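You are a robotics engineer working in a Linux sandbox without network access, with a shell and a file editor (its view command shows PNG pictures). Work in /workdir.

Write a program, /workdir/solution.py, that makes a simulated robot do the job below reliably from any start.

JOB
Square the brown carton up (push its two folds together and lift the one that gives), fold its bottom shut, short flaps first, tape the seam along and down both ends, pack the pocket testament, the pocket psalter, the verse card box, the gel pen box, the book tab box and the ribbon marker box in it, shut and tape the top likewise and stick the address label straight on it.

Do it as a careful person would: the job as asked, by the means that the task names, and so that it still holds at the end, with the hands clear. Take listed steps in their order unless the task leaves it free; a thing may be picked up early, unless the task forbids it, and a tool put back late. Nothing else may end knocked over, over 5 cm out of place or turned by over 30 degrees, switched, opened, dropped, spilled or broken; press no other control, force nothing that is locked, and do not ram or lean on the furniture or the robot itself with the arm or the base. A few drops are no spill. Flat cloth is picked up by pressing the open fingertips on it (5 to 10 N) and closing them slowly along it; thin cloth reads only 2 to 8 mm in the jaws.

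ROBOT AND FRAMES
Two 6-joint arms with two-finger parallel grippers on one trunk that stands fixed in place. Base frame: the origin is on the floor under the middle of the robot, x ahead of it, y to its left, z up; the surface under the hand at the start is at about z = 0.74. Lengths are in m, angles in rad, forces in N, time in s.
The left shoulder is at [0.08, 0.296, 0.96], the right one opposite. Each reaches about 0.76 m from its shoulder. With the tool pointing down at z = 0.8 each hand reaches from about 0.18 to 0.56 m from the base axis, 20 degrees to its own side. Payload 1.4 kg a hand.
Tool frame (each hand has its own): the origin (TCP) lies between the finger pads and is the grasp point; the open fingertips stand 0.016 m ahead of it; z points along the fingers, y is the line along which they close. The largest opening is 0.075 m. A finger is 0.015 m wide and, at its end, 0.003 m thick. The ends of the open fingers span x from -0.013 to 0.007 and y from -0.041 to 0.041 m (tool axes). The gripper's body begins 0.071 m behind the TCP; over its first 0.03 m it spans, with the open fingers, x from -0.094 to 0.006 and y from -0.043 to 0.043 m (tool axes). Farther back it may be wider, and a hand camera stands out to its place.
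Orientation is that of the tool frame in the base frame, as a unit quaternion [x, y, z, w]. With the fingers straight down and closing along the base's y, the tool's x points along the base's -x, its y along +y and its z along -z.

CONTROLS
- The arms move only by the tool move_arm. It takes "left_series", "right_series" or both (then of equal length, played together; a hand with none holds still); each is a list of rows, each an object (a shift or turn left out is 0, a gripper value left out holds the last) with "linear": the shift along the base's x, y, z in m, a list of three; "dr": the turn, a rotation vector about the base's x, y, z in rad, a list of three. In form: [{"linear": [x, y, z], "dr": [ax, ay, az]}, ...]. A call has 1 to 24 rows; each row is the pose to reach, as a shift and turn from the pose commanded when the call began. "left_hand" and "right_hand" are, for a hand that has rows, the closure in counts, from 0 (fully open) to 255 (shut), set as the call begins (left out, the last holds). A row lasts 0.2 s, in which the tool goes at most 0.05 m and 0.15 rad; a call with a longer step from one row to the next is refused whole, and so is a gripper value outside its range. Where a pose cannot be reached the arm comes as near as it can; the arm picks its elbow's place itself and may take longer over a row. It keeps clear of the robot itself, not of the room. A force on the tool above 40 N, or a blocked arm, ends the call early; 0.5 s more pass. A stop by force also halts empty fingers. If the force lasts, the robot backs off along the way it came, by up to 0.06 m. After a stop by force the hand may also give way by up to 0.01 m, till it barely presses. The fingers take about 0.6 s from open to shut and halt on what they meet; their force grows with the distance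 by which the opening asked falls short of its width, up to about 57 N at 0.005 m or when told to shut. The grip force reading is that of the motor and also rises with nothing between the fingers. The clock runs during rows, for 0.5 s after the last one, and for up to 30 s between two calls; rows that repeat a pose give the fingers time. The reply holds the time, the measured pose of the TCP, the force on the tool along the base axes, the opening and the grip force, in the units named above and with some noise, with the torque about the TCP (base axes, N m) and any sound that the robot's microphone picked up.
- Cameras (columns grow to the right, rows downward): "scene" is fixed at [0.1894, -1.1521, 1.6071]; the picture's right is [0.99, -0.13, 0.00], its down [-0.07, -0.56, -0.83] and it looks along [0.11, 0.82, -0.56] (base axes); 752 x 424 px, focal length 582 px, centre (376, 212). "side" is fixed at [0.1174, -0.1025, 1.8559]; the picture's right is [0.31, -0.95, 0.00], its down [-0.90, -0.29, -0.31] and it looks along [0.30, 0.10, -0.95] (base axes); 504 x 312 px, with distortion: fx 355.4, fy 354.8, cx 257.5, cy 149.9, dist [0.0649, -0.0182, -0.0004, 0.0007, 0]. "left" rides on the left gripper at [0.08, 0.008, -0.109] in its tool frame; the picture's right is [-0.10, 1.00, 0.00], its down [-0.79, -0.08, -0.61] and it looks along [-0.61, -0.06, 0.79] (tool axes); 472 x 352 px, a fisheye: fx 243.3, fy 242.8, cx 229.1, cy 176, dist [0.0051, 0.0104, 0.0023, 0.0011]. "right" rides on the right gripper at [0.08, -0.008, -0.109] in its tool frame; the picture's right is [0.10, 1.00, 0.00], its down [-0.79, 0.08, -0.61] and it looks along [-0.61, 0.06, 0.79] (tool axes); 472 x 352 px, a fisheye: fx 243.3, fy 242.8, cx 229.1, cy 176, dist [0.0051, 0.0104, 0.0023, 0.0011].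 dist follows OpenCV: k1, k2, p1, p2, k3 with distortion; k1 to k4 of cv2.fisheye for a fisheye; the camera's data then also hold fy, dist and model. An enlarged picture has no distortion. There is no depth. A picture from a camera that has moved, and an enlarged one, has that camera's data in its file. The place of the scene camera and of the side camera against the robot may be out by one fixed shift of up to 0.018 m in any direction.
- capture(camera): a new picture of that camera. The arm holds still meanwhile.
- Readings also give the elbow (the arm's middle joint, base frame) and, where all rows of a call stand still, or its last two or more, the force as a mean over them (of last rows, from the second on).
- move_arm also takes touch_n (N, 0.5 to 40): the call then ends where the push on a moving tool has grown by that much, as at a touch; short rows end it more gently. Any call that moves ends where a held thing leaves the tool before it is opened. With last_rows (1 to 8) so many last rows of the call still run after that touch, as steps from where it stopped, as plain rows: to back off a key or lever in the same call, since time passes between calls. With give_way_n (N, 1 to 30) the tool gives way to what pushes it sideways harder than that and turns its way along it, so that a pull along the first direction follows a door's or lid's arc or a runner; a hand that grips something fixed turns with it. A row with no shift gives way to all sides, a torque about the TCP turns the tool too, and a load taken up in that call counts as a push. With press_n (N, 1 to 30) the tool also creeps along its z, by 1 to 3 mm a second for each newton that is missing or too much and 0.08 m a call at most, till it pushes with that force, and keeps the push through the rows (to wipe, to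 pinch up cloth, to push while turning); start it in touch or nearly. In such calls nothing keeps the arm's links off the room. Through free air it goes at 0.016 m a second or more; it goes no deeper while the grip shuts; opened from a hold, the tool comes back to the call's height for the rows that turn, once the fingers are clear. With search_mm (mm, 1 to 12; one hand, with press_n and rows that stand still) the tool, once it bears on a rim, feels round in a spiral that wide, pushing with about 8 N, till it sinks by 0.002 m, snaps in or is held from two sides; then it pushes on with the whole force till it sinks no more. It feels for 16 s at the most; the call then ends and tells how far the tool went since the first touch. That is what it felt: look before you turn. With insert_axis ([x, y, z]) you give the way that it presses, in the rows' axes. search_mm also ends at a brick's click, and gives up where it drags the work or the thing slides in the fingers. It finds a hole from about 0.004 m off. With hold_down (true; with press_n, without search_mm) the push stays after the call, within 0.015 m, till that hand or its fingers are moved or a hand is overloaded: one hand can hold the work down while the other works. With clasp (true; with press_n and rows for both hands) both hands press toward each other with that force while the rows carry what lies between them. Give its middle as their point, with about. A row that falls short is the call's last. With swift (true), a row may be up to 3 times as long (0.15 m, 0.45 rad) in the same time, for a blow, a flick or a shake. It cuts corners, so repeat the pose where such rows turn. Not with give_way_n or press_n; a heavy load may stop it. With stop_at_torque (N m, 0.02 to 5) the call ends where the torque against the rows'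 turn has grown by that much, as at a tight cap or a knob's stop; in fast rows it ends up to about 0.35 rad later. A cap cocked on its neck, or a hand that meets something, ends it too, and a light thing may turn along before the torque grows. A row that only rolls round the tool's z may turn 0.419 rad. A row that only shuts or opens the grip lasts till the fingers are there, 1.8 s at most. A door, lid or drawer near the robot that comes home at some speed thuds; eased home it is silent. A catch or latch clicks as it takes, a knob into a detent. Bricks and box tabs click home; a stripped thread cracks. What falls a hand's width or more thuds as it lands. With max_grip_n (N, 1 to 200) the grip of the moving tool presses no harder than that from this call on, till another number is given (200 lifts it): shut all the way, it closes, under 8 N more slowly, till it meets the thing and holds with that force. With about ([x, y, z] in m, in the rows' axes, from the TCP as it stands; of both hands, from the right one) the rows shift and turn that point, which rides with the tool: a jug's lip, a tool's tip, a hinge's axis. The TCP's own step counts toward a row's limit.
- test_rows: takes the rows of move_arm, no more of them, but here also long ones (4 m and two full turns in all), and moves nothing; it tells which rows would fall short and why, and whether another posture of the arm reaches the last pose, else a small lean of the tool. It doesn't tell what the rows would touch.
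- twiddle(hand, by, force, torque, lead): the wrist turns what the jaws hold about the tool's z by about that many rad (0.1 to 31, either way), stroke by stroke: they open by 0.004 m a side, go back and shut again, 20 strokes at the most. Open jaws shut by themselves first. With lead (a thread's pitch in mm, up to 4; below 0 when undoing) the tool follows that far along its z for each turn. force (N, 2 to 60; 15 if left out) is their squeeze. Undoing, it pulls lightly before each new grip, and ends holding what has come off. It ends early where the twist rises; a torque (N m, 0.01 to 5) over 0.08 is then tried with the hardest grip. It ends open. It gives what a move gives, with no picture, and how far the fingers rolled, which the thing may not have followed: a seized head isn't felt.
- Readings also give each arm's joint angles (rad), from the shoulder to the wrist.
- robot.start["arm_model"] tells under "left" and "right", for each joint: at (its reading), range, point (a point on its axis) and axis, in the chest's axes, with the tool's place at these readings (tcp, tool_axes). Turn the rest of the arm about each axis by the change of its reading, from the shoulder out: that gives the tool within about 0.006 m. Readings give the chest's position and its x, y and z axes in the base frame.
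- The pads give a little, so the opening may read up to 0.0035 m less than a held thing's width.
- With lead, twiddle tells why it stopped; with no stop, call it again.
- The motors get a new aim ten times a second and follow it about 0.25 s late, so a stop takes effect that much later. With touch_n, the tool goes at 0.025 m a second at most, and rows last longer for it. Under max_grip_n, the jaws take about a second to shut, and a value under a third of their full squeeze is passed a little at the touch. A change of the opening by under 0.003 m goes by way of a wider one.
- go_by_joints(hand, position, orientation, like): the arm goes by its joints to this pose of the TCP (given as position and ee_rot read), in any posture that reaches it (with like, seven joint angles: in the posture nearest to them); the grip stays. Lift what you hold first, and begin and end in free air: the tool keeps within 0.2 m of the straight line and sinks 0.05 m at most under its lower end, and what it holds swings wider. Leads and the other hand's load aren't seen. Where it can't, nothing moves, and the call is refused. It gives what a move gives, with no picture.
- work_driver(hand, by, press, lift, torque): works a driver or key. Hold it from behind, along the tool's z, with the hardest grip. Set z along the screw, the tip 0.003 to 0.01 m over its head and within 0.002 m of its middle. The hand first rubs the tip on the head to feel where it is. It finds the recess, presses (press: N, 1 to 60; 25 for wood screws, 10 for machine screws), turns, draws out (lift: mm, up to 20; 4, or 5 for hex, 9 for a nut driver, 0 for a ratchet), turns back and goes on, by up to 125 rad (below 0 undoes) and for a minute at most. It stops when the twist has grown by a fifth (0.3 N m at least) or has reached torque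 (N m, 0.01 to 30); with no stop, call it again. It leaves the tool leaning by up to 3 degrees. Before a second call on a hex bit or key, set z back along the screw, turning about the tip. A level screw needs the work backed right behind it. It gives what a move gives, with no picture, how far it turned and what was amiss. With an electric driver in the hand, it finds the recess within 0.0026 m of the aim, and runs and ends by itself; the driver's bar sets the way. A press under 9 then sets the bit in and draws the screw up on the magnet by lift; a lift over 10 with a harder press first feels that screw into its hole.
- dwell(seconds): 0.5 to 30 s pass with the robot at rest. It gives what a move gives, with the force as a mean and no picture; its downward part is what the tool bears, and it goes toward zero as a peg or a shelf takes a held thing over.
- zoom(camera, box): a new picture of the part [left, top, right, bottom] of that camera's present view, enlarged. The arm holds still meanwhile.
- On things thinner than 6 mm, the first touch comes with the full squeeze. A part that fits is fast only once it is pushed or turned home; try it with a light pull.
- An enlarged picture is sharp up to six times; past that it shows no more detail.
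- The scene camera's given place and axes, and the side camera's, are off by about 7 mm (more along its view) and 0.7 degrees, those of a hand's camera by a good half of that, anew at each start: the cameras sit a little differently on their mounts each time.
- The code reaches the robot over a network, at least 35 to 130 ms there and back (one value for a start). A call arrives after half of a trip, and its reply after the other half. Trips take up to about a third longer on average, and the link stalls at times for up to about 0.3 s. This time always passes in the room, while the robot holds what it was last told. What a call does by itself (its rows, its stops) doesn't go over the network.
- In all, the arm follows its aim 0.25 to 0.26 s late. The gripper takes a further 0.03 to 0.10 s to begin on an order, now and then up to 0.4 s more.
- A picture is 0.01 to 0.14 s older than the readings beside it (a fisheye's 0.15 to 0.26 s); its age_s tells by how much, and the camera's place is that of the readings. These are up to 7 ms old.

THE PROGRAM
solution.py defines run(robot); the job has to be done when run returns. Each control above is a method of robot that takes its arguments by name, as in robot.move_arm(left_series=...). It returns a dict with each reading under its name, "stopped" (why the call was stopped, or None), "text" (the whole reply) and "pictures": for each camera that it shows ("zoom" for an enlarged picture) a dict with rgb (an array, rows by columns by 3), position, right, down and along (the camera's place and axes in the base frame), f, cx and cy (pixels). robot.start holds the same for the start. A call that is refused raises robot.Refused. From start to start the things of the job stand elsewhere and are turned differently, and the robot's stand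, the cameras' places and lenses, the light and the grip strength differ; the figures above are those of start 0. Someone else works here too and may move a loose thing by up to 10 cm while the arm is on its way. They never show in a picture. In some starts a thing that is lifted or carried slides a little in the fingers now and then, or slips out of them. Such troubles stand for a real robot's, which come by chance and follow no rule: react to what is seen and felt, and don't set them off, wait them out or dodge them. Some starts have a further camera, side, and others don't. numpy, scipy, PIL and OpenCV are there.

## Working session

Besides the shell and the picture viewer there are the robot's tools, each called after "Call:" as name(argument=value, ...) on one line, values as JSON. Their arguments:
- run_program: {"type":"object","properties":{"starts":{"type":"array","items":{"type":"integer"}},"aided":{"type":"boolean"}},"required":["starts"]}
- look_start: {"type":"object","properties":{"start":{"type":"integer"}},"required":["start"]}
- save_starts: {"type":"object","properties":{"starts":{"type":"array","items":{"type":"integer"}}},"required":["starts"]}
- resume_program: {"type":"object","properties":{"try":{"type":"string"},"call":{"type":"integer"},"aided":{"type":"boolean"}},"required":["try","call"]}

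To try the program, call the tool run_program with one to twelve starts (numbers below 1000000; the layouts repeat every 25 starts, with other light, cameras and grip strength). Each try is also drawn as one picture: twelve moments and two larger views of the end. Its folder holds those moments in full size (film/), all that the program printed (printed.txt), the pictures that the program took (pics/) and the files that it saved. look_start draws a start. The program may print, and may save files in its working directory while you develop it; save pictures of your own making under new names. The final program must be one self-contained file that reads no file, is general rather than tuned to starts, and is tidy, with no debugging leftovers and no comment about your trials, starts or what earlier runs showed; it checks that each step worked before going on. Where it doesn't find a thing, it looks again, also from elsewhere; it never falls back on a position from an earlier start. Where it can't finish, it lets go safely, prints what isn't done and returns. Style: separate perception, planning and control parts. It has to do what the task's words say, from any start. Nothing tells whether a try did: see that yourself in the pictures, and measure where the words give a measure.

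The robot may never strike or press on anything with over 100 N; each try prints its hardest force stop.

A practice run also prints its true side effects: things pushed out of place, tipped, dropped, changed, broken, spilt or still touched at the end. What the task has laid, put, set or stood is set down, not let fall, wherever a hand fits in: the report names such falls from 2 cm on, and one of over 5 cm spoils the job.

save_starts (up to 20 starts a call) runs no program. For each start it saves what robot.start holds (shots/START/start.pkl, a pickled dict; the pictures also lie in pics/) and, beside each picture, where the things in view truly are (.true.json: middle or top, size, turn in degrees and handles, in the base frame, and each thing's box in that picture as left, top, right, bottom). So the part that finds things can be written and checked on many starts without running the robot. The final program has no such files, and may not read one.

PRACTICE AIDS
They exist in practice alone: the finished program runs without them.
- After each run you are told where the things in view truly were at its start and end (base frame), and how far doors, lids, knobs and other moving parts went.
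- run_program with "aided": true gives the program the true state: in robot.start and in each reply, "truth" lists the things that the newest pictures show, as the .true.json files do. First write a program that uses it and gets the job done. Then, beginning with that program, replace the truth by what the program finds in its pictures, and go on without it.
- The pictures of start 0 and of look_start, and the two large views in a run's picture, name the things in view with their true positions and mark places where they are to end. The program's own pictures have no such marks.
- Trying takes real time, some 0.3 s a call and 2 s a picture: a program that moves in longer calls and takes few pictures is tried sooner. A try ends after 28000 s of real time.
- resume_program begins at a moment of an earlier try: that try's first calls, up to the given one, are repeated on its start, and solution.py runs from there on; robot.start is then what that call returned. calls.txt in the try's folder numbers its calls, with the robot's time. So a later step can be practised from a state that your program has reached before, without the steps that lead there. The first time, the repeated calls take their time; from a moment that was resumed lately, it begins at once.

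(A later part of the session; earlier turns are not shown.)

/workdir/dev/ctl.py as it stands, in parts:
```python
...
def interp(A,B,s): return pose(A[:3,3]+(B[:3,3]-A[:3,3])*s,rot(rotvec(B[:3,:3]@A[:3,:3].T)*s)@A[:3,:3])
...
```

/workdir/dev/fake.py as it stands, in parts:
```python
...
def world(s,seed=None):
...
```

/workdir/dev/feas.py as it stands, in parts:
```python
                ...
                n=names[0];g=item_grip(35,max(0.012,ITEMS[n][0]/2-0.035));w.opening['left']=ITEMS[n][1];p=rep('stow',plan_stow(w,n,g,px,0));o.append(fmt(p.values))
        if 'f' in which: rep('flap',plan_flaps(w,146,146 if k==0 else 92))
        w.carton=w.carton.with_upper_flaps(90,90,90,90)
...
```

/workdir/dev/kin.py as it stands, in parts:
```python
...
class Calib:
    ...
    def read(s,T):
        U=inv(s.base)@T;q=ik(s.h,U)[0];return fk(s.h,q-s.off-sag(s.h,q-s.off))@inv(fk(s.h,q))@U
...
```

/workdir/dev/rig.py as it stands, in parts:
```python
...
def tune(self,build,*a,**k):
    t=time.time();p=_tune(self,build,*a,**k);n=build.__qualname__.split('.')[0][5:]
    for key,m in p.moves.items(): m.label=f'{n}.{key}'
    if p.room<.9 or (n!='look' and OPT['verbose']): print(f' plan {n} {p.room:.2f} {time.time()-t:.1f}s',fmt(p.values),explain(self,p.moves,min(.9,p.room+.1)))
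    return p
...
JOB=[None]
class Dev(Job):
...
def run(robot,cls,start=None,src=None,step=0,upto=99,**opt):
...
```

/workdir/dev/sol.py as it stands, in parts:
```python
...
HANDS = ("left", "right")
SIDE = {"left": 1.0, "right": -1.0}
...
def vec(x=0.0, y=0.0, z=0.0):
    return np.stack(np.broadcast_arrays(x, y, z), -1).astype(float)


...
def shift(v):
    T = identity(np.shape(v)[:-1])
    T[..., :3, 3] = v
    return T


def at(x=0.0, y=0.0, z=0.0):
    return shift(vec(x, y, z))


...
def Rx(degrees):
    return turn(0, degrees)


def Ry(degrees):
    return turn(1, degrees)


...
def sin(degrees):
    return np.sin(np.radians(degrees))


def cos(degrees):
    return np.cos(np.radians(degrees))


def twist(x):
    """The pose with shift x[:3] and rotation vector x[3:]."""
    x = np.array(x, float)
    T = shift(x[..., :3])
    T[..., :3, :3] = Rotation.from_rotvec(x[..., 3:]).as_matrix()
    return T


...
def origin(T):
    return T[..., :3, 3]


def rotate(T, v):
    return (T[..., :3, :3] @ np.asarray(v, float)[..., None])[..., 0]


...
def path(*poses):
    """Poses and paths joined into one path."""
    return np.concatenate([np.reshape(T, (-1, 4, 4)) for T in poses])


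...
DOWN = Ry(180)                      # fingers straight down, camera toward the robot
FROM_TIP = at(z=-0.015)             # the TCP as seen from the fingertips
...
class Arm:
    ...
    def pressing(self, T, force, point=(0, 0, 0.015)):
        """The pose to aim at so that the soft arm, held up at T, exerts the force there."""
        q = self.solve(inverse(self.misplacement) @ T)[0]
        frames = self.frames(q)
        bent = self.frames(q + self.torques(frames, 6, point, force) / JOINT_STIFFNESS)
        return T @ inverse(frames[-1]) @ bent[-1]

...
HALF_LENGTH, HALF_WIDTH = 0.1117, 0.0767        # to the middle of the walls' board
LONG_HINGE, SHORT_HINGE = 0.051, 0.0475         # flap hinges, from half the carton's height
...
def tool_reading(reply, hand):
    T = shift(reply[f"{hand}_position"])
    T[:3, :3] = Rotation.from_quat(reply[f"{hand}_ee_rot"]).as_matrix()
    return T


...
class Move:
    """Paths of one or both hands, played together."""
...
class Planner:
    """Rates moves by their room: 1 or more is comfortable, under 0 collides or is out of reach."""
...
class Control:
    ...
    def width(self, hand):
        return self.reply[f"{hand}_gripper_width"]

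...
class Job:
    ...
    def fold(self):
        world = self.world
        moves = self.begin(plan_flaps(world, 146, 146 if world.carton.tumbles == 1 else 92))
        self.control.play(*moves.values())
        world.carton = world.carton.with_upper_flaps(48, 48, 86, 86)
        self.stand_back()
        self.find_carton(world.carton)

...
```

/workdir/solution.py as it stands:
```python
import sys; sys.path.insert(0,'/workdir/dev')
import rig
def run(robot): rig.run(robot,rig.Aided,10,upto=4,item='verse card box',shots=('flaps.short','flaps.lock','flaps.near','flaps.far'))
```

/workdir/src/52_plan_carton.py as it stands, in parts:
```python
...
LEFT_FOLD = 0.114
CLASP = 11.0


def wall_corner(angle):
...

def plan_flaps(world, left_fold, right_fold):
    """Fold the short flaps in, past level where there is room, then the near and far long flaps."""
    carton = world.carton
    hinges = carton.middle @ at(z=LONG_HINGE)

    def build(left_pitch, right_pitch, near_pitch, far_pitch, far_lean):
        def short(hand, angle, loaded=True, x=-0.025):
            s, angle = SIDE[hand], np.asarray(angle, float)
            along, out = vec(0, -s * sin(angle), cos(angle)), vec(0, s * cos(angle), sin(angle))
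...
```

View /workdir/view/a.png

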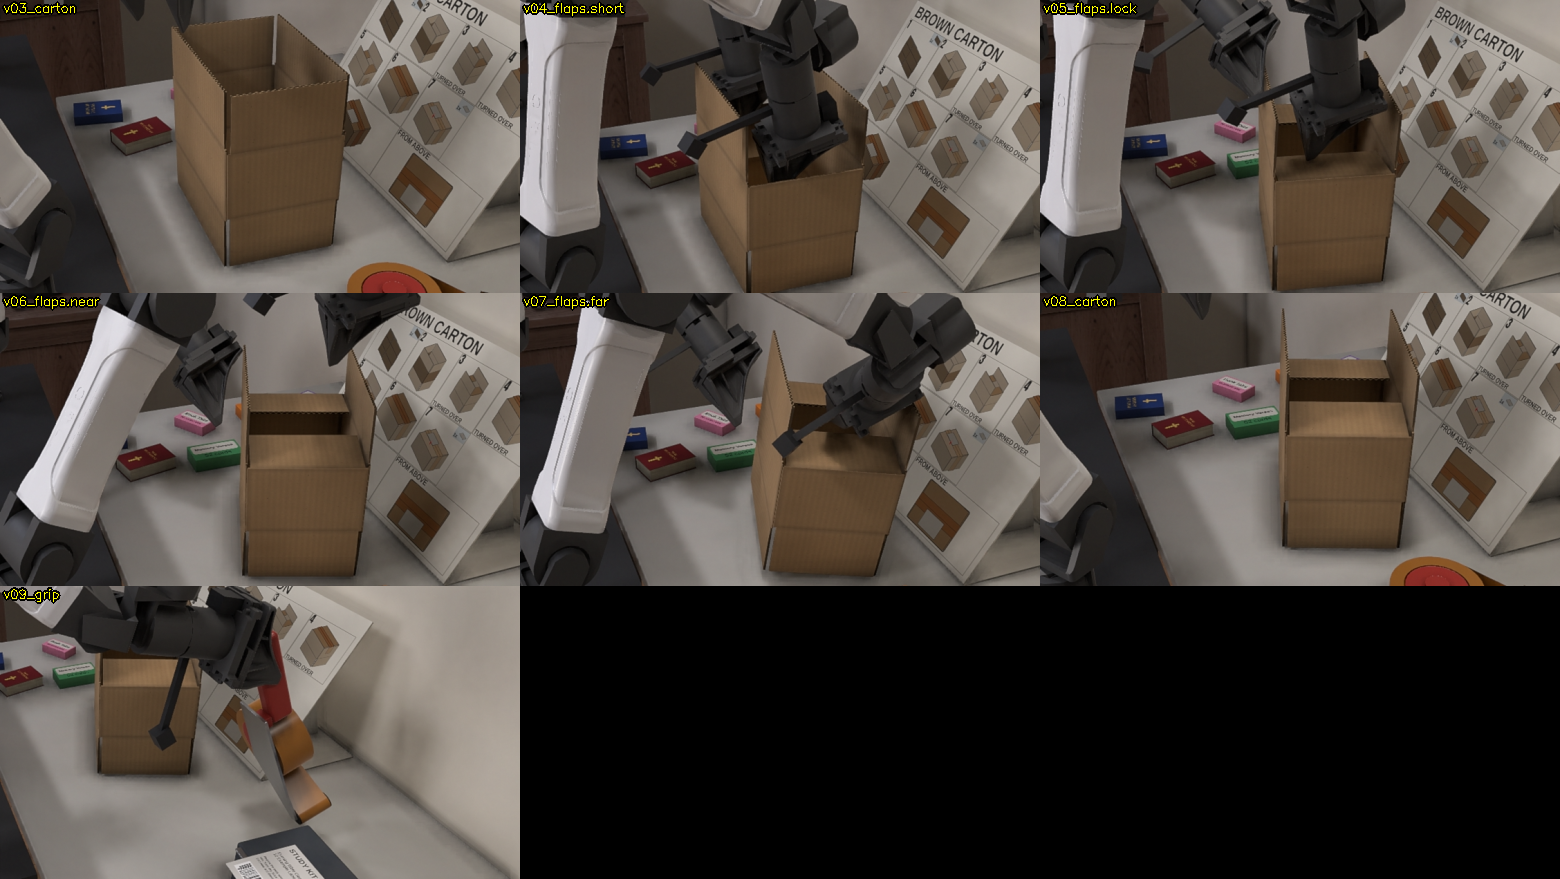

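```bash
cd /workdir
python3 - <<'EOF'
p='src/52_plan_carton.py';s=open(p).read()
a=s.index('def plan_flaps')
s=s[:a]+'''def plan_flaps(world):
    """Fold the short flaps in, then the near and the far long flap.

    The left flap is bent far enough to stay level by itself. The right one is held down, which
    also pins the carton to the table, until the near flap covers it.
    """
    hinges = world.carton.middle @ at(z=LONG_HINGE)

    def build(left_pitch, right_pitch, near_pitch, near_y, far_pitch, far_lean):
        def short(hand, angle, loaded=True):
            s, angle = SIDE[hand], np.asarray(angle, float)
            x, lever, pitch = (-0.025, 0.052, left_pitch) if hand == "left" else (-0.01, 0.03, right_pitch)
            along, out = vec(0, -s * sin(angle), cos(angle)), vec(0, s * cos(angle), sin(angle))
            spot = vec(x, s * HALF_LENGTH, SHORT_HINGE - LONG_HINGE) + lever * along + 0.003 * out
            lean = np.interp(angle, [0, 90, 150], [42, 18, 8] if hand == "left" else [50, 35, 25])
            tool = hinges @ shift(spot) @ Rx(-s * lean) @ Ry(-pitch) @ DOWN @ FROM_TIP
            force = loaded * np.clip(angle / 30, 0, 1) * CREASE_TORQUE / lever
            return world.arms[hand].pressing(tool, -rotate(hinges, out) * force[..., None])

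        def long(hand, angle, force=0.0):
            s, angle = SIDE[hand], np.asarray(angle, float)
            y, lean, pitch = (near_y, 50, near_pitch) if hand == "left" else (0.015, far_lean, far_pitch)
            along, out = vec(s * sin(angle), 0, cos(angle)), vec(-s * cos(angle), 0, sin(angle))
            spot = (vec(-s * HALF_WIDTH, s * np.interp(angle, [45, 90], [y, 0.055]))
                    + 0.06 * along + (0.002 + 0.006 * cos(angle))[..., None] * out)
            tool = hinges @ shift(spot) @ Rx(-s * lean) @ Ry(-pitch) @ DOWN @ FROM_TIP
            force = np.clip(angle / 10, 0, force)
            return world.arms[hand].pressing(tool, -rotate(hinges, out) * force[..., None])

        work = dict(ignore=("carton",))
        folding = np.linspace(-5, 100, 10)
        holding = short("right", 100)
        return {"hover": Move({hand: at(y=0.03 * SIDE[hand]) @ short(hand, 0) for hand in HANDS},
                              opening=dict.fromkeys(HANDS, 0.0)),
                "short": Move({hand: short(hand, folding) for hand in HANDS}, 0.01, **work),
                "bend": Move({"left": short("left", np.linspace(110, 149, 5))}, 0.012, 30, **work),
                "out": Move({"left": path(short("left", [130, 110, 90], False),
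                                          at(0, 0.02, 0.11) @ short("left", 90, False))}, 0.03, **work),
                "across": Move({"left": at(z=[0.05, 0]) @ long("left", -14)}, **work),
                "lock": Move({"left": long("left", [0, 15, 30, 42], 4)}, 0.006, 1, **work),
                "near": Move({"left": long("left", [45, 52, 70, 90], 7),
                              "right": at([0.005, 0.02, 0.05, 0.08], [-0.03, -0.06, -0.07, -0.06],
                                          [0.04, 0.08, 0.1, 0.115]) @ holding}, 0.025, **work),
                "beyond": Move({"right": at(z=[0.04, 0]) @ long("right", -14)}, **work),
                "catch": Move({"right": long("right", [0, 15, 30, 42], 4)}, 0.008, 1, **work),
                "far": Move({"right": long("right", [60, 75, 90], 5)}, 0.01, 25, **work),
                "free": Move({hand: path(long(hand, [75, 60, 45, 25]), at(z=0.05) @ long(hand, 20))
                              for hand in HANDS}, 0.015, **work)}

    return Planner(world).tune(build, left_pitch=(12, 8, 22), right_pitch=(12, 8, 16),
                               near_pitch=(25, 10, 35), near_y=(-0.01, -0.02, 0.02),
                               far_pitch=(5, 0, 15), far_lean=(50, 35, 60))
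'''
s=s.replace('CLASP = 11.0\n','CLASP = 11.0\nCREASE_TORQUE = 0.175               # N m, of a short flap\n')
open(p,'w').write(s)
EOF
tools/sol "rig.Aided,10,45,3,3,shots=('flaps.bend','flaps.lock','flaps.near','flaps.catch','flaps.far')"
```

```text
(no output)
```

Call:
resume_program(try="045_start10", call=54, aided=true)

```text
start 10: the program ran to its end; ended at 137 s after 1 calls; force stops 0; side effects: none; picture: runs/046_start10/film.png
truly, at the start (base frame, m): brown carton middle [0.387, -0.009, 0.742], turned -100.0 degrees; pocket testament middle [0.304, 0.186, 0.752], turned -78.0 degrees; brown carton inside top [0.343, -0.001, 0.818], turned -100.0 degrees; pocket psalter middle [0.255, 0.299, 0.749], turned 80.0 degrees; verse card box middle [0.423, 0.167, 0.752], turned -91.0 degrees; gel pen box middle [0.547, 0.259, 0.751], turned -179.0 degrees; book tab box middle [0.431, 0.303, 0.75], turned -149.0 degrees; ribbon marker box middle [0.648, 0.311, 0.75], turned -68.0 degrees; address label middle [0.446, -0.493, 0.815], turned -92.0 degrees; brown carton back bottom flap middle [0.274, -0.142, 0.751], turned to 0.0 degrees (shut 90.0, open 0.0); brown carton front bottom flap middle [0.3, 0.006, 0.742], turned to 0.0 degrees (shut 90.0, open 0.0); brown carton left bottom flap middle [0.309, 0.04, 0.748], turned to 0.0 degrees (shut 90.0, open 0.0); brown carton right bottom flap middle [0.272, -0.177, 0.744], turned to -0.0 degrees (shut 90.0, open 0.0); brown carton back wall middle [0.362, -0.157, 0.751], turned to 178.0 degrees (shut 90.0, open 0.0); brown carton left wall middle [0.393, 0.026, 0.748], turned to 2.0 degrees (shut 90.0, open 0.0); brown carton right wall middle [0.356, -0.192, 0.744], turned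 to 2.0 degrees (shut 90.0, open 0.0)
truly, at the end (base frame, m): brown carton middle [0.321, -0.062, 0.866], turned -91.0 degrees; pocket testament middle [0.304, 0.186, 0.752], turned -78.0 degrees; brown carton inside top [0.398, -0.063, 0.911], turned -91.0 degrees; pocket psalter middle [0.255, 0.299, 0.749], turned 80.0 degrees; verse card box middle [0.423, 0.167, 0.752], turned -91.0 degrees; gel pen box middle [0.547, 0.259, 0.751], turned -179.0 degrees; book tab box middle [0.431, 0.303, 0.75], turned -149.0 degrees; ribbon marker box middle [0.648, 0.311, 0.75], turned -68.0 degrees; address label middle [0.446, -0.493, 0.815], turned -92.0 degrees; brown carton front bottom flap middle [0.321, -0.062, 0.955], turned to 0.1 degrees (shut 90.0, open 0.0); brown carton left bottom flap middle [0.4, 0.046, 0.951], turned to 0.0 degrees (shut 90.0, open 0.0); brown carton right bottom flap middle [0.396, -0.177, 0.951], turned to -0.0 degrees (shut 90.0, open 0.0); brown carton left wall middle [0.4, 0.046, 0.866], turned to 88.3 degrees (shut 90.0, open 0.0); brown carton right wall middle [0.396, -0.177, 0.866], turned to 88.3 degrees (shut 90.0, open 0.0); brown carton back bottom flap middle [0.475, -0.069, 0.955], turned to 0.0 degrees (shut 90.0, open 0.0); brown carton back wall middle [0.475, -0.069, 0.866], turned to 91.7 degrees (shut 90.0, open 0.0)
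truly, parts that move: brown carton back bottom flap turns from 90 (shut) to 0 (open) degrees: 0 at the start, 0 to 0 on the way, 0 at the end; brown carton front bottom flap turns from 90 (shut) to 0 (open) degrees: 0 at the start, 0 to 0.1 on the way, 0.1 at the end; brown carton left bottom flap turns from 90 (shut) to 0 (open) degrees: 0 at the start, 0 to 0 on the way, 0 at the end; brown carton right bottom flap turns from 90 (shut) to 0 (open) degrees: -0 at the start, -0 to -0 on the way, -0 at the end; brown carton back wall turns from 90 (shut) to 0 (open) degrees: 178 at the start, 45 to 178 on the way, 91.7 at the end; brown carton left wall turns from 90 (shut) to 0 (open) degrees: 2 at the start, 2 to 106.4 on the way, 88.3 at the end; brown carton right wall turns from 90 (shut) to 0 (open) degrees: 2 at the start, 2 to 135.1 on the way, 88.3 at the end; brown carton right top flap turns from 90 (shut) to 0 (open) degrees: -0 at the start, -0 to -0 on the way, -0 at the end
```

```bash
cd /workdir; tools/log; tools/v 3 480
```

```text
== step 3 call 54 fold the bottom
Traceback (most recent call last):
 File "/workdir/dev/rig.py",line 113,in run
 try:S[i][1]()
 ~~~~~~~^^
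 File "/workdir/dev/sol.py",line 1256,in fold
 moves = self.begin(plan_flaps(world,146,146 if world.carton.tumbles == 1 else 92))
 ~~~~~~~~~~^^^^^^^^^^^^^^^^^^^^^^^^^^^^^^^^^^^^^^^^^^^^^^^^^^^^^^
TypeError: plan_flaps() takes 1 positional argument but 3 were given
```

View /workdir/view/a.png

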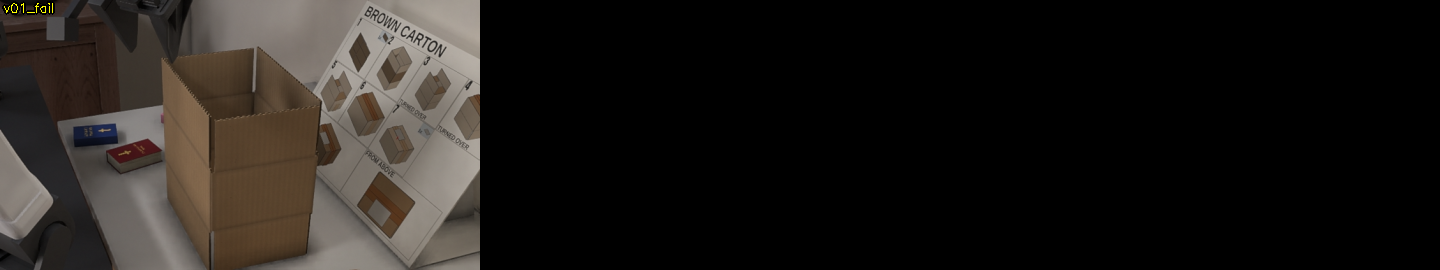

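```bash
cd /workdir; sed -i 's/plan_flaps(world, 146, 146 if world.carton.tumbles == 1 else 92)/plan_flaps(world)/' src/70_job.py; sed -i 's/plan_flaps(w,146,146 if k==0 else 92)/plan_flaps(w)/' dev/feas.py
python3 - <<'EOF'
p='src/52_plan_carton.py';s=open(p).read()
s=s.replace('''        folding = np.linspace(-5, 100, 10)
''','''        folding = {"left": [-5, 0, 17, 34, 50, 62, 75, 88, 100],        # their pushes balance
                   "right": [-9, 0, 10, 20, 30, 45, 62, 80, 100]}
''').replace("short(hand, folding) for","short(hand, folding[hand]) for")
open(p,'w').write(s)
EOF
cat > dev/dry.py <<'EOF'
"""plays solution.py (a rig script) on an echoing robot"""
import sys,os,importlib.util;sys.path.insert(0,'/workdir/dev');os.makedirs('/tmp/dry',exist_ok=True);os.chdir('/tmp/dry')
import rig,pickle,lay
from sol import *
class Echo:
    Refused=RuntimeError
    def __init__(s): s.start=pickle.load(open('/workdir/shots/10/start.pkl','rb'));s.t=0
    def rep(s,aim={}):
        w=rig.JOB[0].world;r=dict(s.start,stopped=None,text='',time=s.t)
        for h in HANDS:
            T=aim.get(h,w.aim[h]);r[h+'_position']=origin(T);r[h+'_ee_rot']=Rotation.from_matrix(T[:3,:3]).as_quat();r[h+'_gripper_width']=max(.022,w.opening[h])
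        return r
    def dwell(s,seconds): return s.rep()
    def move_arm(s,**k):
        w=rig.JOB[0].world;a={}
        for h in HANDS:
            if h+'_series' in k:
                r=k[h+'_series'][-1];T=twist([0,0,0]+r['dr'])@w.aim[h];T[:3,3]=origin(w.aim[h])+r['linear'];a[h]=T;n=len(k[h+'_series'])
        s.t+=.5+.2*n;return s.rep(a)
A=rig.Aided;rig.Dev.shot=A.keep=A.find_gun=A.measure_grip=lambda *a,**k:None
A.find_carton=lambda s,c,*a,**k:setattr(s.world,'carton',c)
exec(open('/workdir/solution.py').read());run(Echo());sys.stdout=sys.__stdout__
print(''.join(l[:200].rstrip()+'\n' for l in open('log.txt') if not l.startswith(('  #','     .','=='))))
EOF
echo 'OMP_NUM_THREADS=1 python3 /workdir/dev/dry.py' > tools/dry;  tools/sol "rig.Aided,10,45,3,3,shots=('flaps.bend','flaps.lock','flaps.near','flaps.catch','flaps.far')"; tools/dry
```

```text
 plan flaps 1.19 0.0s left_pitch=12 right_pitch=12 near_pitch=25 near_y=-0.01 far_pitch=5 far_lean=50
```

Call:
resume_program(try="045_start10", call=54, aided=true)

```text
start 10: the program ran to its end; ended at 197 s after 26 calls; force stops 0; side effects: none; picture: runs/047_start10/film.png
truly, at the start (base frame, m): brown carton middle [0.387, -0.009, 0.742], turned -100.0 degrees; pocket testament middle [0.304, 0.186, 0.752], turned -78.0 degrees; brown carton inside top [0.343, -0.001, 0.818], turned -100.0 degrees; pocket psalter middle [0.255, 0.299, 0.749], turned 80.0 degrees; verse card box middle [0.423, 0.167, 0.752], turned -91.0 degrees; gel pen box middle [0.547, 0.259, 0.751], turned -179.0 degrees; book tab box middle [0.431, 0.303, 0.75], turned -149.0 degrees; ribbon marker box middle [0.648, 0.311, 0.75], turned -68.0 degrees; address label middle [0.446, -0.493, 0.815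], turned -92.0 degrees; brown carton back bottom flap middle [0.274, -0.142, 0.751], turned to 0.0 degrees (shut 90.0, open 0.0); brown carton front bottom flap middle [0.3, 0.006, 0.742], turned to 0.0 degrees (shut 90.0, open 0.0); brown carton left bottom flap middle [0.309, 0.04, 0.748], turned to 0.0 degrees (shut 90.0, open 0.0); brown carton right bottom flap middle [0.272, -0.177, 0.744], turned to -0.0 degrees (shut 90.0, open 0.0); brown carton back wall middle [0.362, -0.157, 0.751], turned to 178.0 degrees (shut 90.0, open 0.0); brown carton left wall middle [0.393, 0.026, 0.748], turned to 2.0 degrees (shut 90.0, open 0.0); brown carton right wall middle [0.356, -0.192, 0.744], turned to 2.0 degrees (shut 90.0, open 0.0)
truly, at the end (base frame, m): brown carton middle [0.379, -0.056, 0.866], turned -111.0 degrees; pocket testament middle [0.304, 0.186, 0.752], turned -78.0 degrees; brown carton inside top [0.451, -0.084, 0.911], turned -111.0 degrees; pocket psalter middle [0.255, 0.299, 0.749], turned 80.0 degrees; verse card box middle [0.423, 0.167, 0.752], turned -91.0 degrees; gel pen box middle [0.547, 0.259, 0.751], turned -179.0 degrees; book tab box middle [0.431, 0.303, 0.75], turned -149.0 degrees; ribbon marker box middle [0.648, 0.311, 0.75], turned -68.0 degrees; address label middle [0.446, -0.493, 0.815], turned -92.0 degrees; brown carton front bottom flap middle [0.383, -0.057, 0.955], turned to 5.6 degrees (shut 90.0, open 0.0); brown carton right bottom flap middle [0.422, -0.16, 0.935], turned to 55.8 degrees (shut 90.0, open 0.0); brown carton right wall middle [0.41, -0.189, 0.866], turned to 88.7 degrees (shut 90.0, open 0.0); brown carton left bottom flap middle [0.476, -0.016, 0.916], turned to 86.4 degrees (shut 90.0, open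 0.0); brown carton back bottom flap middle [0.52, -0.114, 0.955], turned to 1.3 degrees (shut 90.0, open 0.0); brown carton left wall middle [0.491, 0.019, 0.866], turned to 88.7 degrees (shut 90.0, open 0.0); brown carton right top flap middle [0.409, -0.189, 0.782], turned to -0.0 degrees (shut 90.0, open 0.0)
truly, parts that move: brown carton back bottom flap turns from 90 (shut) to 0 (open) degrees: 0 at the start, -0.2 to 1.3 on the way, 1.3 at the end; brown carton front bottom flap turns from 90 (shut) to 0 (open) degrees: 0 at the start, 0 to 14 on the way, 5.6 at the end; brown carton left bottom flap turns from 90 (shut) to 0 (open) degrees: 0 at the start, 0 to 145.5 on the way, 86.4 at the end; brown carton right bottom flap turns from 90 (shut) to 0 (open) degrees: -0 at the start, -0 to 95 on the way, 55.8 at the end; brown carton back wall turns from 90 (shut) to 0 (open) degrees: 178 at the start, 87.6 to 178 on the way, 91.3 at the end; brown carton left wall turns from 90 (shut) to 0 (open) degrees: 2 at the start, 2 to 91.7 on the way, 88.7 at the end; brown carton right wall turns from 90 (shut) to 0 (open) degrees: 2 at the start, 2 to 92.4 on the way, 88.7 at the end; brown carton left top flap turns from 90 (shut) to 0 (open) degrees: 1.1 at the start, 1.1 to 1.1 on the way, 1.1 at the end
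```

```bash
cd /workdir; tools/log; tools/v 3 480
```

```text
== step 3 call 54 fold the bottom
 plan flaps 1.19 0.0s left_pitch=12 right_pitch=12 near_pitch=25 near_y=-0.01 far_pitch=5 far_lean=50 
 #58 153s flaps.short l:e[1 1 4] F[-2 4 1] r:e[3 10 11] F[-2 0 6] | carton[0.32,-0.059,0.866] y-90.0 t90 lb=104 lw=92 rb=92
 #60 162s flaps.bend l:e[2 -9 4] F[-1 0 3] | carton[0.32,-0.059,0.866] y-90.0 t90 lb=146 lw=92 rb=93
 #62 164s flaps.out l:e[2 3 -2] F[-2 1 -4] | carton[0.32,-0.059,0.866] y-90.0 t90 lb=87 rb=94
 #63 166s flaps.across l:e[0 2 3] F[0 1 3] | carton[0.32,-0.059,0.866] y-90.0 t90 lb=87 rb=94
 #64 169s flaps.lock l:e[-9 -3 3] F[-4 0 2] | carton[0.349,-0.053,0.866] y-101.0 t90 fb=14 lb=87 rb=95
 #66 172s flaps.near l:e[2 -2 4] F[2 -1 1] r:e[0 1 -2] F[-5 0 -2] | carton[0.382,-0.052,0.866] y-112.0 t90 fb=6 lb=86 lw=88 rb=56
 #68 174s flaps.beyond r:e[0 1 3] F[9 0 5] | carton[0.382,-0.052,0.867] y-112.0 t90 fb=6 lb=86 lw=88 rb=56
 #69 176s flaps.catch r:e[6 1 3] F[6 1 7] | carton[0.379,-0.05,0.866] y-112.0 t90 fb=6 lb=86 lw=88 rb=56
 #72 184s flaps.far r:e[36 13 31] F[2 3 24] | carton[0.384,-0.069,0.886] y-110.0 t94 fb=6 lb=86 lw=88 rb=56
 #74 188s flaps.free l:e[0 0 -2] F[0 1 -4] r:e[1 1 1] F[-9 0 -3] | carton[0.379,-0.056,0.866] y-111.0 t90 fb=6 lb=86 lw=89 rb=56
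 carton [0.451 -0.083] -21.0 off [53. -20.] -20 carton[0.379,-0.056,0.866] y-111.0 t90 fb=6 lb=86 lw=89 rb=56
== step 4 call 80 take the tape gun
```

View /workdir/view/a.png

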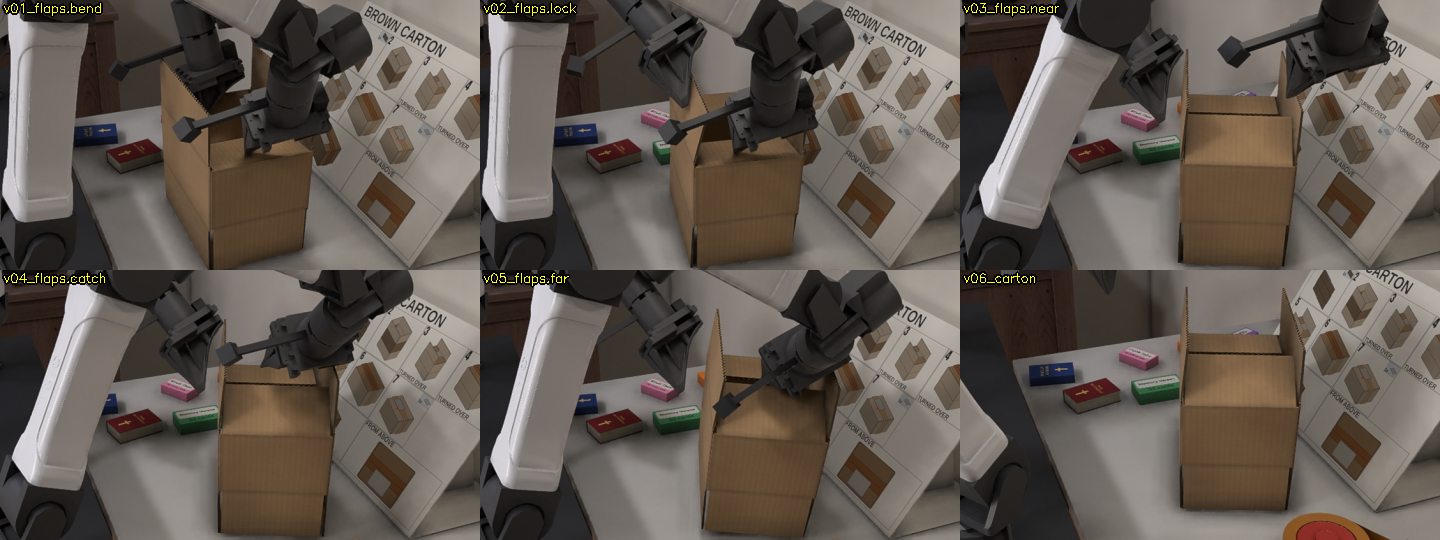

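```bash
cd /workdir; python3 - <<'EOF'
p='src/52_plan_carton.py';s=open(p).read()
a=s.index('def plan_flaps')
s=s[:a]+'''def plan_flaps(world):
    """Fold the short flaps in, then the near and the far long flap.

    The left flap is bent far enough to stay level by itself; the right one is held down until the
    near flap covers it. A sideways push would slide the light carton away, so the near flap is
    buckled from above, by the sloping back of the fingers, and then pins the carton down.
    """
    hinges, (left, right) = world.carton.middle @ at(z=LONG_HINGE), world.arms.values()

    def build(left_pitch, right_pitch, near_yaw, near_y, far_pitch, far_lean):
        def short(hand, angle, loaded=True):
            s, angle = SIDE[hand], np.asarray(angle, float)
            x, pitch = (-0.02, left_pitch) if hand == "left" else (-0.012, right_pitch)
            along, out = vec(0, -s * sin(angle), cos(angle)), vec(0, s * cos(angle), sin(angle))
            spot = vec(x, s * HALF_LENGTH, SHORT_HINGE - LONG_HINGE) + 0.05 * along + 0.003 * out
            lean = np.interp(angle, [0, 90, 150], [42, 18, 8] if hand == "left" else [42, 30, 30])
            tool = hinges @ shift(spot) @ Rx(-s * lean) @ Ry(-pitch) @ DOWN @ FROM_TIP
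            force = loaded * np.clip(angle / 8, 0, 3.5)
            return world.arms[hand].pressing(tool, -rotate(hinges, out) * force[..., None])

        def near(angle, force):
            edge = vec(FLAP * sin(angle) - HALF_WIDTH, near_y, FLAP * cos(angle) + BOARD / 2 * sin(angle))
            overhang, pitch = (np.interp(angle, [50, 90], ends) for ends in ([0.02, -0.008], [62, 40]))
            tool = (hinges @ shift(edge) @ Rz(near_yaw) @ Ry(-pitch) @ DOWN
                    @ at(0.005 + overhang, 0, overhang) @ FROM_TIP)
            return left.pressing(tool, vec(z=-np.asarray(force)))

        def far(angle, force=0.0):
            angle = np.asarray(angle, float)
            along, out = vec(-sin(angle), 0, cos(angle)), vec(cos(angle), 0, sin(angle))
            spot = (vec(HALF_WIDTH, np.interp(angle, [45, 90], [-0.01, -0.055]))
                    + 0.06 * along + (0.002 + 0.006 * cos(angle))[..., None] * out)
            tool = hinges @ shift(spot) @ Rx(far_lean) @ Ry(-far_pitch) @ DOWN @ FROM_TIP
            return right.pressing(tool, -rotate(hinges, out) * np.clip(angle / 10, 0, force)[..., None])

        work = dict(ignore=("carton",))
        folding = np.linspace(-5, 100, 10)
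        return {"hover": Move({hand: at(y=0.03 * SIDE[hand]) @ short(hand, 0) for hand in HANDS},
                              opening=dict.fromkeys(HANDS, 0.0)),
                "short": Move({hand: short(hand, folding) for hand in HANDS}, 0.01, **work),
                "bend": Move({"left": short("left", np.linspace(110, 153, 5))}, 0.012, 25, **work),
                "out": Move({"left": path(short("left", [130, 110, 90], False),
                                          at(0, 0.02, 0.1) @ short("left", 90, False))}, 0.03, **work),
                "across": Move({"left": at(z=0.025) @ near(0, 0)}, **work),
                "lock": Move({"left": near([0, 10, 20, 30, 40], 4)}, 0.006, 1, **work),
                "near": Move({"left": near([44, 50, 70, 90], [4, 4, 5, 14]),
                              "right": at([0.005, 0.02, 0.05, 0.08], [-0.03, -0.06, -0.07, -0.06],
                                          [0.04, 0.08, 0.1, 0.115]) @ short("right", 100)}, 0.02, **work),
                "beyond": Move({"right": at(z=[0.04, 0]) @ far(-14)}, **work),
                "catch": Move({"right": far([0, 15, 30, 42], 4)}, 0.008, 1, **work),
                "far": Move({"right": far([60, 75, 90], 5)}, 0.01, 25, **work),
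                "free": Move({"left": at(z=[0, 0, 0.005, 0.02, 0.04]) @ near([75, 60, 45, 35, 35], 0),
                              "right": at(z=[0, 0, 0, 0, 0.05]) @ far([75, 60, 45, 25, 20])},
                             0.015, **work)}

    return Planner(world).tune(build, left_pitch=(12, 8, 22), right_pitch=(12, 8, 16),
                               near_yaw=(-35, -50, -10), near_y=(0.045, 0.02, 0.07),
                               far_pitch=(5, 0, 15), far_lean=(50, 35, 60))
'''
s=s.replace('CREASE_TORQUE = 0.175               # N m, of a short flap\n','')
open(p,'w').write(s)
EOF
tools/sol "rig.Aided,10,45,3,3,shots=('flaps.across','flaps.lock','flaps.near','flaps.catch','flaps.far')"; tools/dry
```

```text
 plan flaps 1.33 0.0s left_pitch=12 right_pitch=12 near_yaw=-35 near_y=0.045 far_pitch=5 far_lean=50
```

Call:
resume_program(try="045_start10", call=54, aided=true)

```text
start 10: the program ran to its end; ended at 195 s after 25 calls; force stops 0; side effects: none; picture: runs/048_start10/film.png
truly, at the start (base frame, m): brown carton middle [0.387, -0.009, 0.742], turned -100.0 degrees; pocket testament middle [0.304, 0.186, 0.752], turned -78.0 degrees; brown carton inside top [0.343, -0.001, 0.818], turned -100.0 degrees; pocket psalter middle [0.255, 0.299, 0.749], turned 80.0 degrees; verse card box middle [0.423, 0.167, 0.752], turned -91.0 degrees; gel pen box middle [0.547, 0.259, 0.751], turned -179.0 degrees; book tab box middle [0.431, 0.303, 0.75], turned -149.0 degrees; ribbon marker box middle [0.648, 0.311, 0.75], turned -68.0 degrees; address label middle [0.446, -0.493, 0.815], turned -92.0 degrees; brown carton back bottom flap middle [0.274, -0.142, 0.751], turned to 0.0 degrees (shut 90.0, open 0.0); brown carton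 front bottom flap middle [0.3, 0.006, 0.742], turned to 0.0 degrees (shut 90.0, open 0.0); brown carton left bottom flap middle [0.309, 0.04, 0.748], turned to 0.0 degrees (shut 90.0, open 0.0); brown carton right bottom flap middle [0.272, -0.177, 0.744], turned to -0.0 degrees (shut 90.0, open 0.0); brown carton back wall middle [0.362, -0.157, 0.751], turned to 178.0 degrees (shut 90.0, open 0.0); brown carton left wall middle [0.393, 0.026, 0.748], turned to 2.0 degrees (shut 90.0, open 0.0); brown carton right wall middle [0.356, -0.192, 0.744], turned to 2.0 degrees (shut 90.0, open 0.0)
truly, at the end (base frame, m): brown carton middle [0.253, -0.037, 0.866], turned -96.0 degrees; pocket testament middle [0.304, 0.186, 0.752], turned -78.0 degrees; brown carton inside top [0.33, -0.045, 0.911], turned -96.0 degrees; pocket psalter middle [0.255, 0.299, 0.749], turned 80.0 degrees; verse card box middle [0.423, 0.167, 0.752], turned -91.0 degrees; gel pen box middle [0.547, 0.259, 0.751], turned -179.0 degrees; book tab box middle [0.431, 0.303, 0.75], turned -149.0 degrees; ribbon marker box middle [0.648, 0.311, 0.75], turned -68.0 degrees; address label middle [0.446, -0.493, 0.815], turned -92.0 degrees; brown carton front bottom flap middle [0.282, -0.04, 0.942], turned to 48.6 degrees (shut 90.0, open 0.0); brown carton left bottom flap middle [0.335, 0.026, 0.913], turned to 90.9 degrees (shut 90.0, open 0.0); brown carton right bottom flap middle [0.324, -0.122, 0.917], turned to 84.7 degrees (shut 90.0, open 0.0); brown carton back bottom flap middle [0.405, -0.058, 0.955], turned to 1.1 degrees (shut 90.0, open 0.0); brown carton left wall middle [0.341, 0.063, 0.866], turned to 87.5 degrees (shut 90.0, open 0.0); brown carton right wall middle [0.319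, -0.159, 0.866], turned to 87.5 degrees (shut 90.0, open 0.0); brown carton back wall middle [0.406, -0.059, 0.866], turned to 92.5 degrees (shut 90.0, open 0.0)
truly, parts that move: brown carton back bottom flap turns from 90 (shut) to 0 (open) degrees: 0 at the start, -3.4 to 2.3 on the way, 1.1 at the end; brown carton front bottom flap turns from 90 (shut) to 0 (open) degrees: 0 at the start, -0.7 to 90.2 on the way, 48.6 at the end; brown carton left bottom flap turns from 90 (shut) to 0 (open) degrees: 0 at the start, 0 to 153.4 on the way, 90.9 at the end; brown carton right bottom flap turns from 90 (shut) to 0 (open) degrees: -0 at the start, -0 to 102.2 on the way, 84.7 at the end; brown carton back wall turns from 90 (shut) to 0 (open) degrees: 178 at the start, 87.9 to 178 on the way, 92.5 at the end; brown carton left wall turns from 90 (shut) to 0 (open) degrees: 2 at the start, 2 to 92.1 on the way, 87.5 at the end; brown carton right wall turns from 90 (shut) to 0 (open) degrees: 2 at the start, 2 to 92.1 on the way, 87.5 at the end; brown carton left top flap turns from 90 (shut) to 0 (open) degrees: 1.1 at the start, 1.1 to 1.1 on the way, 1.1 at the end
```

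```bash
cd /workdir; tools/log; tools/v 3 480
```

```text
== step 3 call 54 fold the bottom
 plan flaps 1.33 0.0s left_pitch=12 right_pitch=12 near_yaw=-35 near_y=0.045 far_pitch=5 far_lean=50 
 #57 149s flaps.short l:e[1 -1 5] F[-1 3 4] r:e[2 3 4] F[1 -1 6] | carton[0.321,-0.061,0.866] y-91.0 t90 lb=104 lw=88 rb=101
 #59 156s flaps.bend l:e[3 -10 5] F[0 -2 3] | carton[0.321,-0.061,0.866] y-91.0 t90 lb=153 lw=88 rb=102
 #60 159s flaps.out l:e[1 3 0] F[0 0 -3] | carton[0.321,-0.06,0.866] y-91.0 t90 lb=91 lw=88 rb=102
 #61 161s flaps.across l:e[9 3 8] F[2 1 5] | carton[0.319,-0.065,0.866] y-90.0 t90 lb=91 lw=88 rb=102
 #63 166s flaps.lock l:e[20 -13 38] F[-2 4 11] | carton[0.315,-0.07,0.866] y-93.0 t90 bb=-3 fb=45 lb=91 lw=92 rb=102
 #65 168s flaps.near l:e[13 -9 12] F[-2 3 4] r:e[1 -2 1] F[-9 0 -5] | carton[0.29,-0.053,0.866] y-87.0 t90 fb=90 lb=100 lw=87 rb=90
 #67 170s flaps.beyond r:e[-1 0 -1] F[6 0 2] | carton[0.29,-0.053,0.866] y-87.0 t90 fb=90 lb=100 lw=87 rb=90
 #68 173s flaps.catch r:e[2 0 -1] F[7 0 1] | carton[0.273,-0.041,0.866] y-94.0 t90 fb=87 lb=104 lw=89 rb=89
 #71 181s flaps.far r:e[0 0 0] F[-1 1 2] | carton[0.258,-0.036,0.866] y-97.0 t90 fb=76 lb=106 lw=89 rb=88
 #73 185s flaps.free l:e[0 0 0] F[1 -2 -2] r:e[1 0 -1] F[-9 0 -3] | carton[0.253,-0.037,0.866] y-96.0 t90 fb=49 lb=91 lw=88 rb=85
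 carton [0.329 -0.045] -6.0 off [-68. 18.] -5 carton[0.253,-0.037,0.866] y-96.0 t90 fb=49 lb=91 lw=88 rb=85
== step 4 call 79 take the tape gun
```

View /workdir/view/a.png

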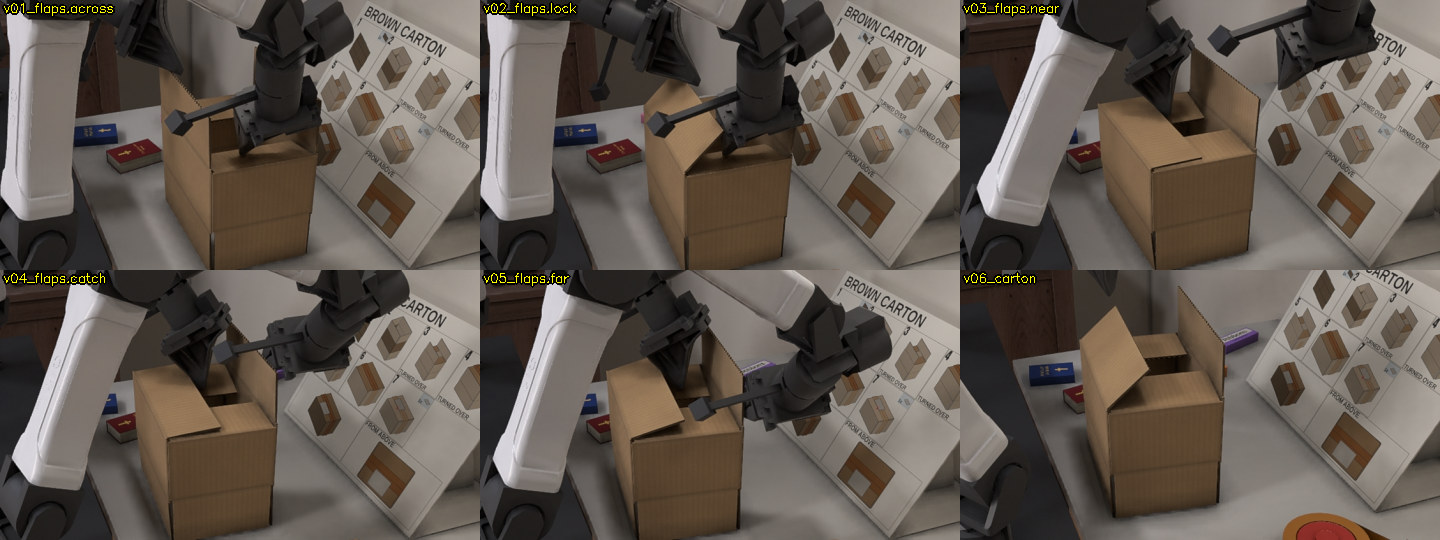

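```bash
cd /workdir
python3 - <<'EOF'
p='src/52_plan_carton.py';s=open(p).read()
a=s.index('def plan_flaps')
s=s[:a]+'''def on_short_flap(world, hand, pitch, angle, force=0.0):
    """A fingertip on the outside of the short flap on the hand's side."""
    s, angle, middle = SIDE[hand], np.asarray(angle, float), world.carton.middle
    along, out = vec(0, -s * sin(angle), cos(angle)), vec(0, s * cos(angle), sin(angle))
    spot = vec(-0.015, s * HALF_LENGTH, SHORT_HINGE) + 0.05 * along + 0.003 * out
    lean = np.interp(angle, [0, 110, OVERFOLD], [42, 24, 8])
    tool = middle @ shift(spot) @ Rx(-s * lean) @ Ry(-pitch) @ DOWN @ FROM_TIP
    force = np.clip(angle / 30, 0, 1) * force
    return world.arms[hand].pressing(tool, -rotate(middle, out) * force[..., None])


def on_long_flap(world, hand, pitch, lean, y, angle, force=0.0):
    """A fingertip on the outside of a long flap: the left on the near one, the right on the far."""
    s, angle, middle = SIDE[hand], np.asarray(angle, float), world.carton.middle
    along, out = vec(s * sin(angle), 0, cos(angle)), vec(-s * cos(angle), 0, sin(angle))
    spot = (vec(-s * HALF_WIDTH, y, LONG_HINGE) + 0.055 * along
            + (0.002 + 0.006 * cos(angle))[..., None] * out)
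    tool = middle @ shift(spot) @ Rx(-s * lean) @ Ry(-pitch) @ DOWN @ FROM_TIP
    force = np.clip(angle / 40, 0, 1) * force
    return world.arms[hand].pressing(tool, -rotate(middle, out) * force[..., None])


def plan_flaps(world):
    """Fold the short flaps in, then the long ones, which are left leaning on each other.

    A short flap stays level only if it is bent far into the carton. Over the goods there is no
    room for that, so there the right one is held down until the near flap covers it.
    """
    work = dict(ignore=("carton",))
    opening, sweep = [75, 60, 45, 25, 20], np.arange(0, 91, 15)

    def build(pitch, near_pitch, far_pitch, far_lean):
        empty = world.carton.tumbles == 1
        left, right = (partial(on_short_flap, world, hand, pitch) for hand in HANDS)
        near = partial(on_long_flap, world, "left", near_pitch, 50, 0.02)
        far = partial(on_long_flap, world, "right", far_pitch, far_lean, -0.02)
        fold, bend, back = np.linspace(-5, 108, 10), np.linspace(117, OVERFOLD, 5), [130, 110, 90, 90]
        rise = at([0.005, 0.02, 0.05, 0.08], [-0.025, -0.05, -0.06, -0.05], [0.045, 0.085, 0.105, 0.12])
        left_out = at(0, [0, 0, 0, 0.02], [0, 0, 0, 0.105]) @ left(back)
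        if empty:
            folds = {"bend": Move({"left": left(bend, 3.5), "right": right(bend, 3.5)}, 0.012, 25, **work),
                     "out": Move({"left": left_out, "right": at(z=[0, 0, 0, 0.01]) @ right(back)}, 0.03, **work),
                     "rise": Move({"right": rise @ right(108)}, **work),
                     "across": Move({"left": at(z=[0.045, 0]) @ near(-14),
                                     "right": at(z=[0.045, 0]) @ far(-14)}, **work),
                     "catch": Move({"left": near(sweep[:4], 4), "right": far(sweep[:4], 4)}, 0.008, 1, **work),
                     "shut": Move({"left": near(sweep[4:], 5), "right": far(sweep[4:], 5)}, 0.01, 25, **work)}
        else:
            folds = {"bend": Move({"left": left(bend, 3.5), "right": right([109] * 5, np.linspace(5, 14, 5))},
                                  0.012, 25, **work),
                     "out": Move({"left": left_out}, 0.03, **work),
                     "across": Move({"left": at(z=[0.045, 0]) @ near(-14)}, **work),
                     "lock": Move({"left": near(sweep[:4], 4)}, 0.008, 1, **work),
                     "near": Move({"left": near([46, 52, 70, 90], [4, 4, 5, 12]), "right": rise @ right(108)},
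                                  0.02, **work),
                     "beyond": Move({"right": at(z=[0.045, 0]) @ far(-14)}, **work),
                     "catch": Move({"right": far(sweep[:4], 4)}, 0.008, 1, **work),
                     "shut": Move({"right": far(sweep[4:], 5)}, 0.01, 25, **work)}
        return {"hover": Move({"left": at(y=0.03) @ left(0), "right": at(y=-0.03) @ right(0)},
                              opening=dict.fromkeys(HANDS, 0.0)),
                "short": Move({"left": left(fold, 3.5), "right": right(fold, 3.5)}, 0.01, **work),
                **folds,
                "free": Move({"left": at(z=[0, 0, 0, 0, 0.05]) @ near(opening),
                              "right": at(z=[0, 0, 0, 0, 0.05]) @ far(opening)}, 0.015, **work)}

    return Planner(world).tune(build, pitch=(12, 8, 16), near_pitch=(25, 10, 35),
                               far_pitch=(5, 0, 15), far_lean=(50, 35, 60))
'''
s=s.replace('CLASP = 11.0\n','CLASP = 11.0\nOVERFOLD = 153                      # a flap bent this far springs back to level\n')
open(p,'w').write(s)
EOF
tools/sol "rig.Aided,10,45,3,6,shots=('tack.hold','tack.lay','tack.off','strip.set','strip.lay')"; tools/dry
```

```text
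 plan flaps 1.15 0.0s pitch=12 near_pitch=25 far_pitch=5 far_lean=50
 plan take_gun 2.17 0.0s pitch=20 rear=62 slide=0
 plan tack 1.17 0.0s hold_y=0.07 hold_lean=35 start_y=-0.03 run_tilt=45 end_tilt=68
 plan strip 1.00 0.6s hold_y=0.0696 hold_yaw=-32.4 hold_lean=72 start_tilt=17.8 run_tilt=45 end_tilt=62.1
```

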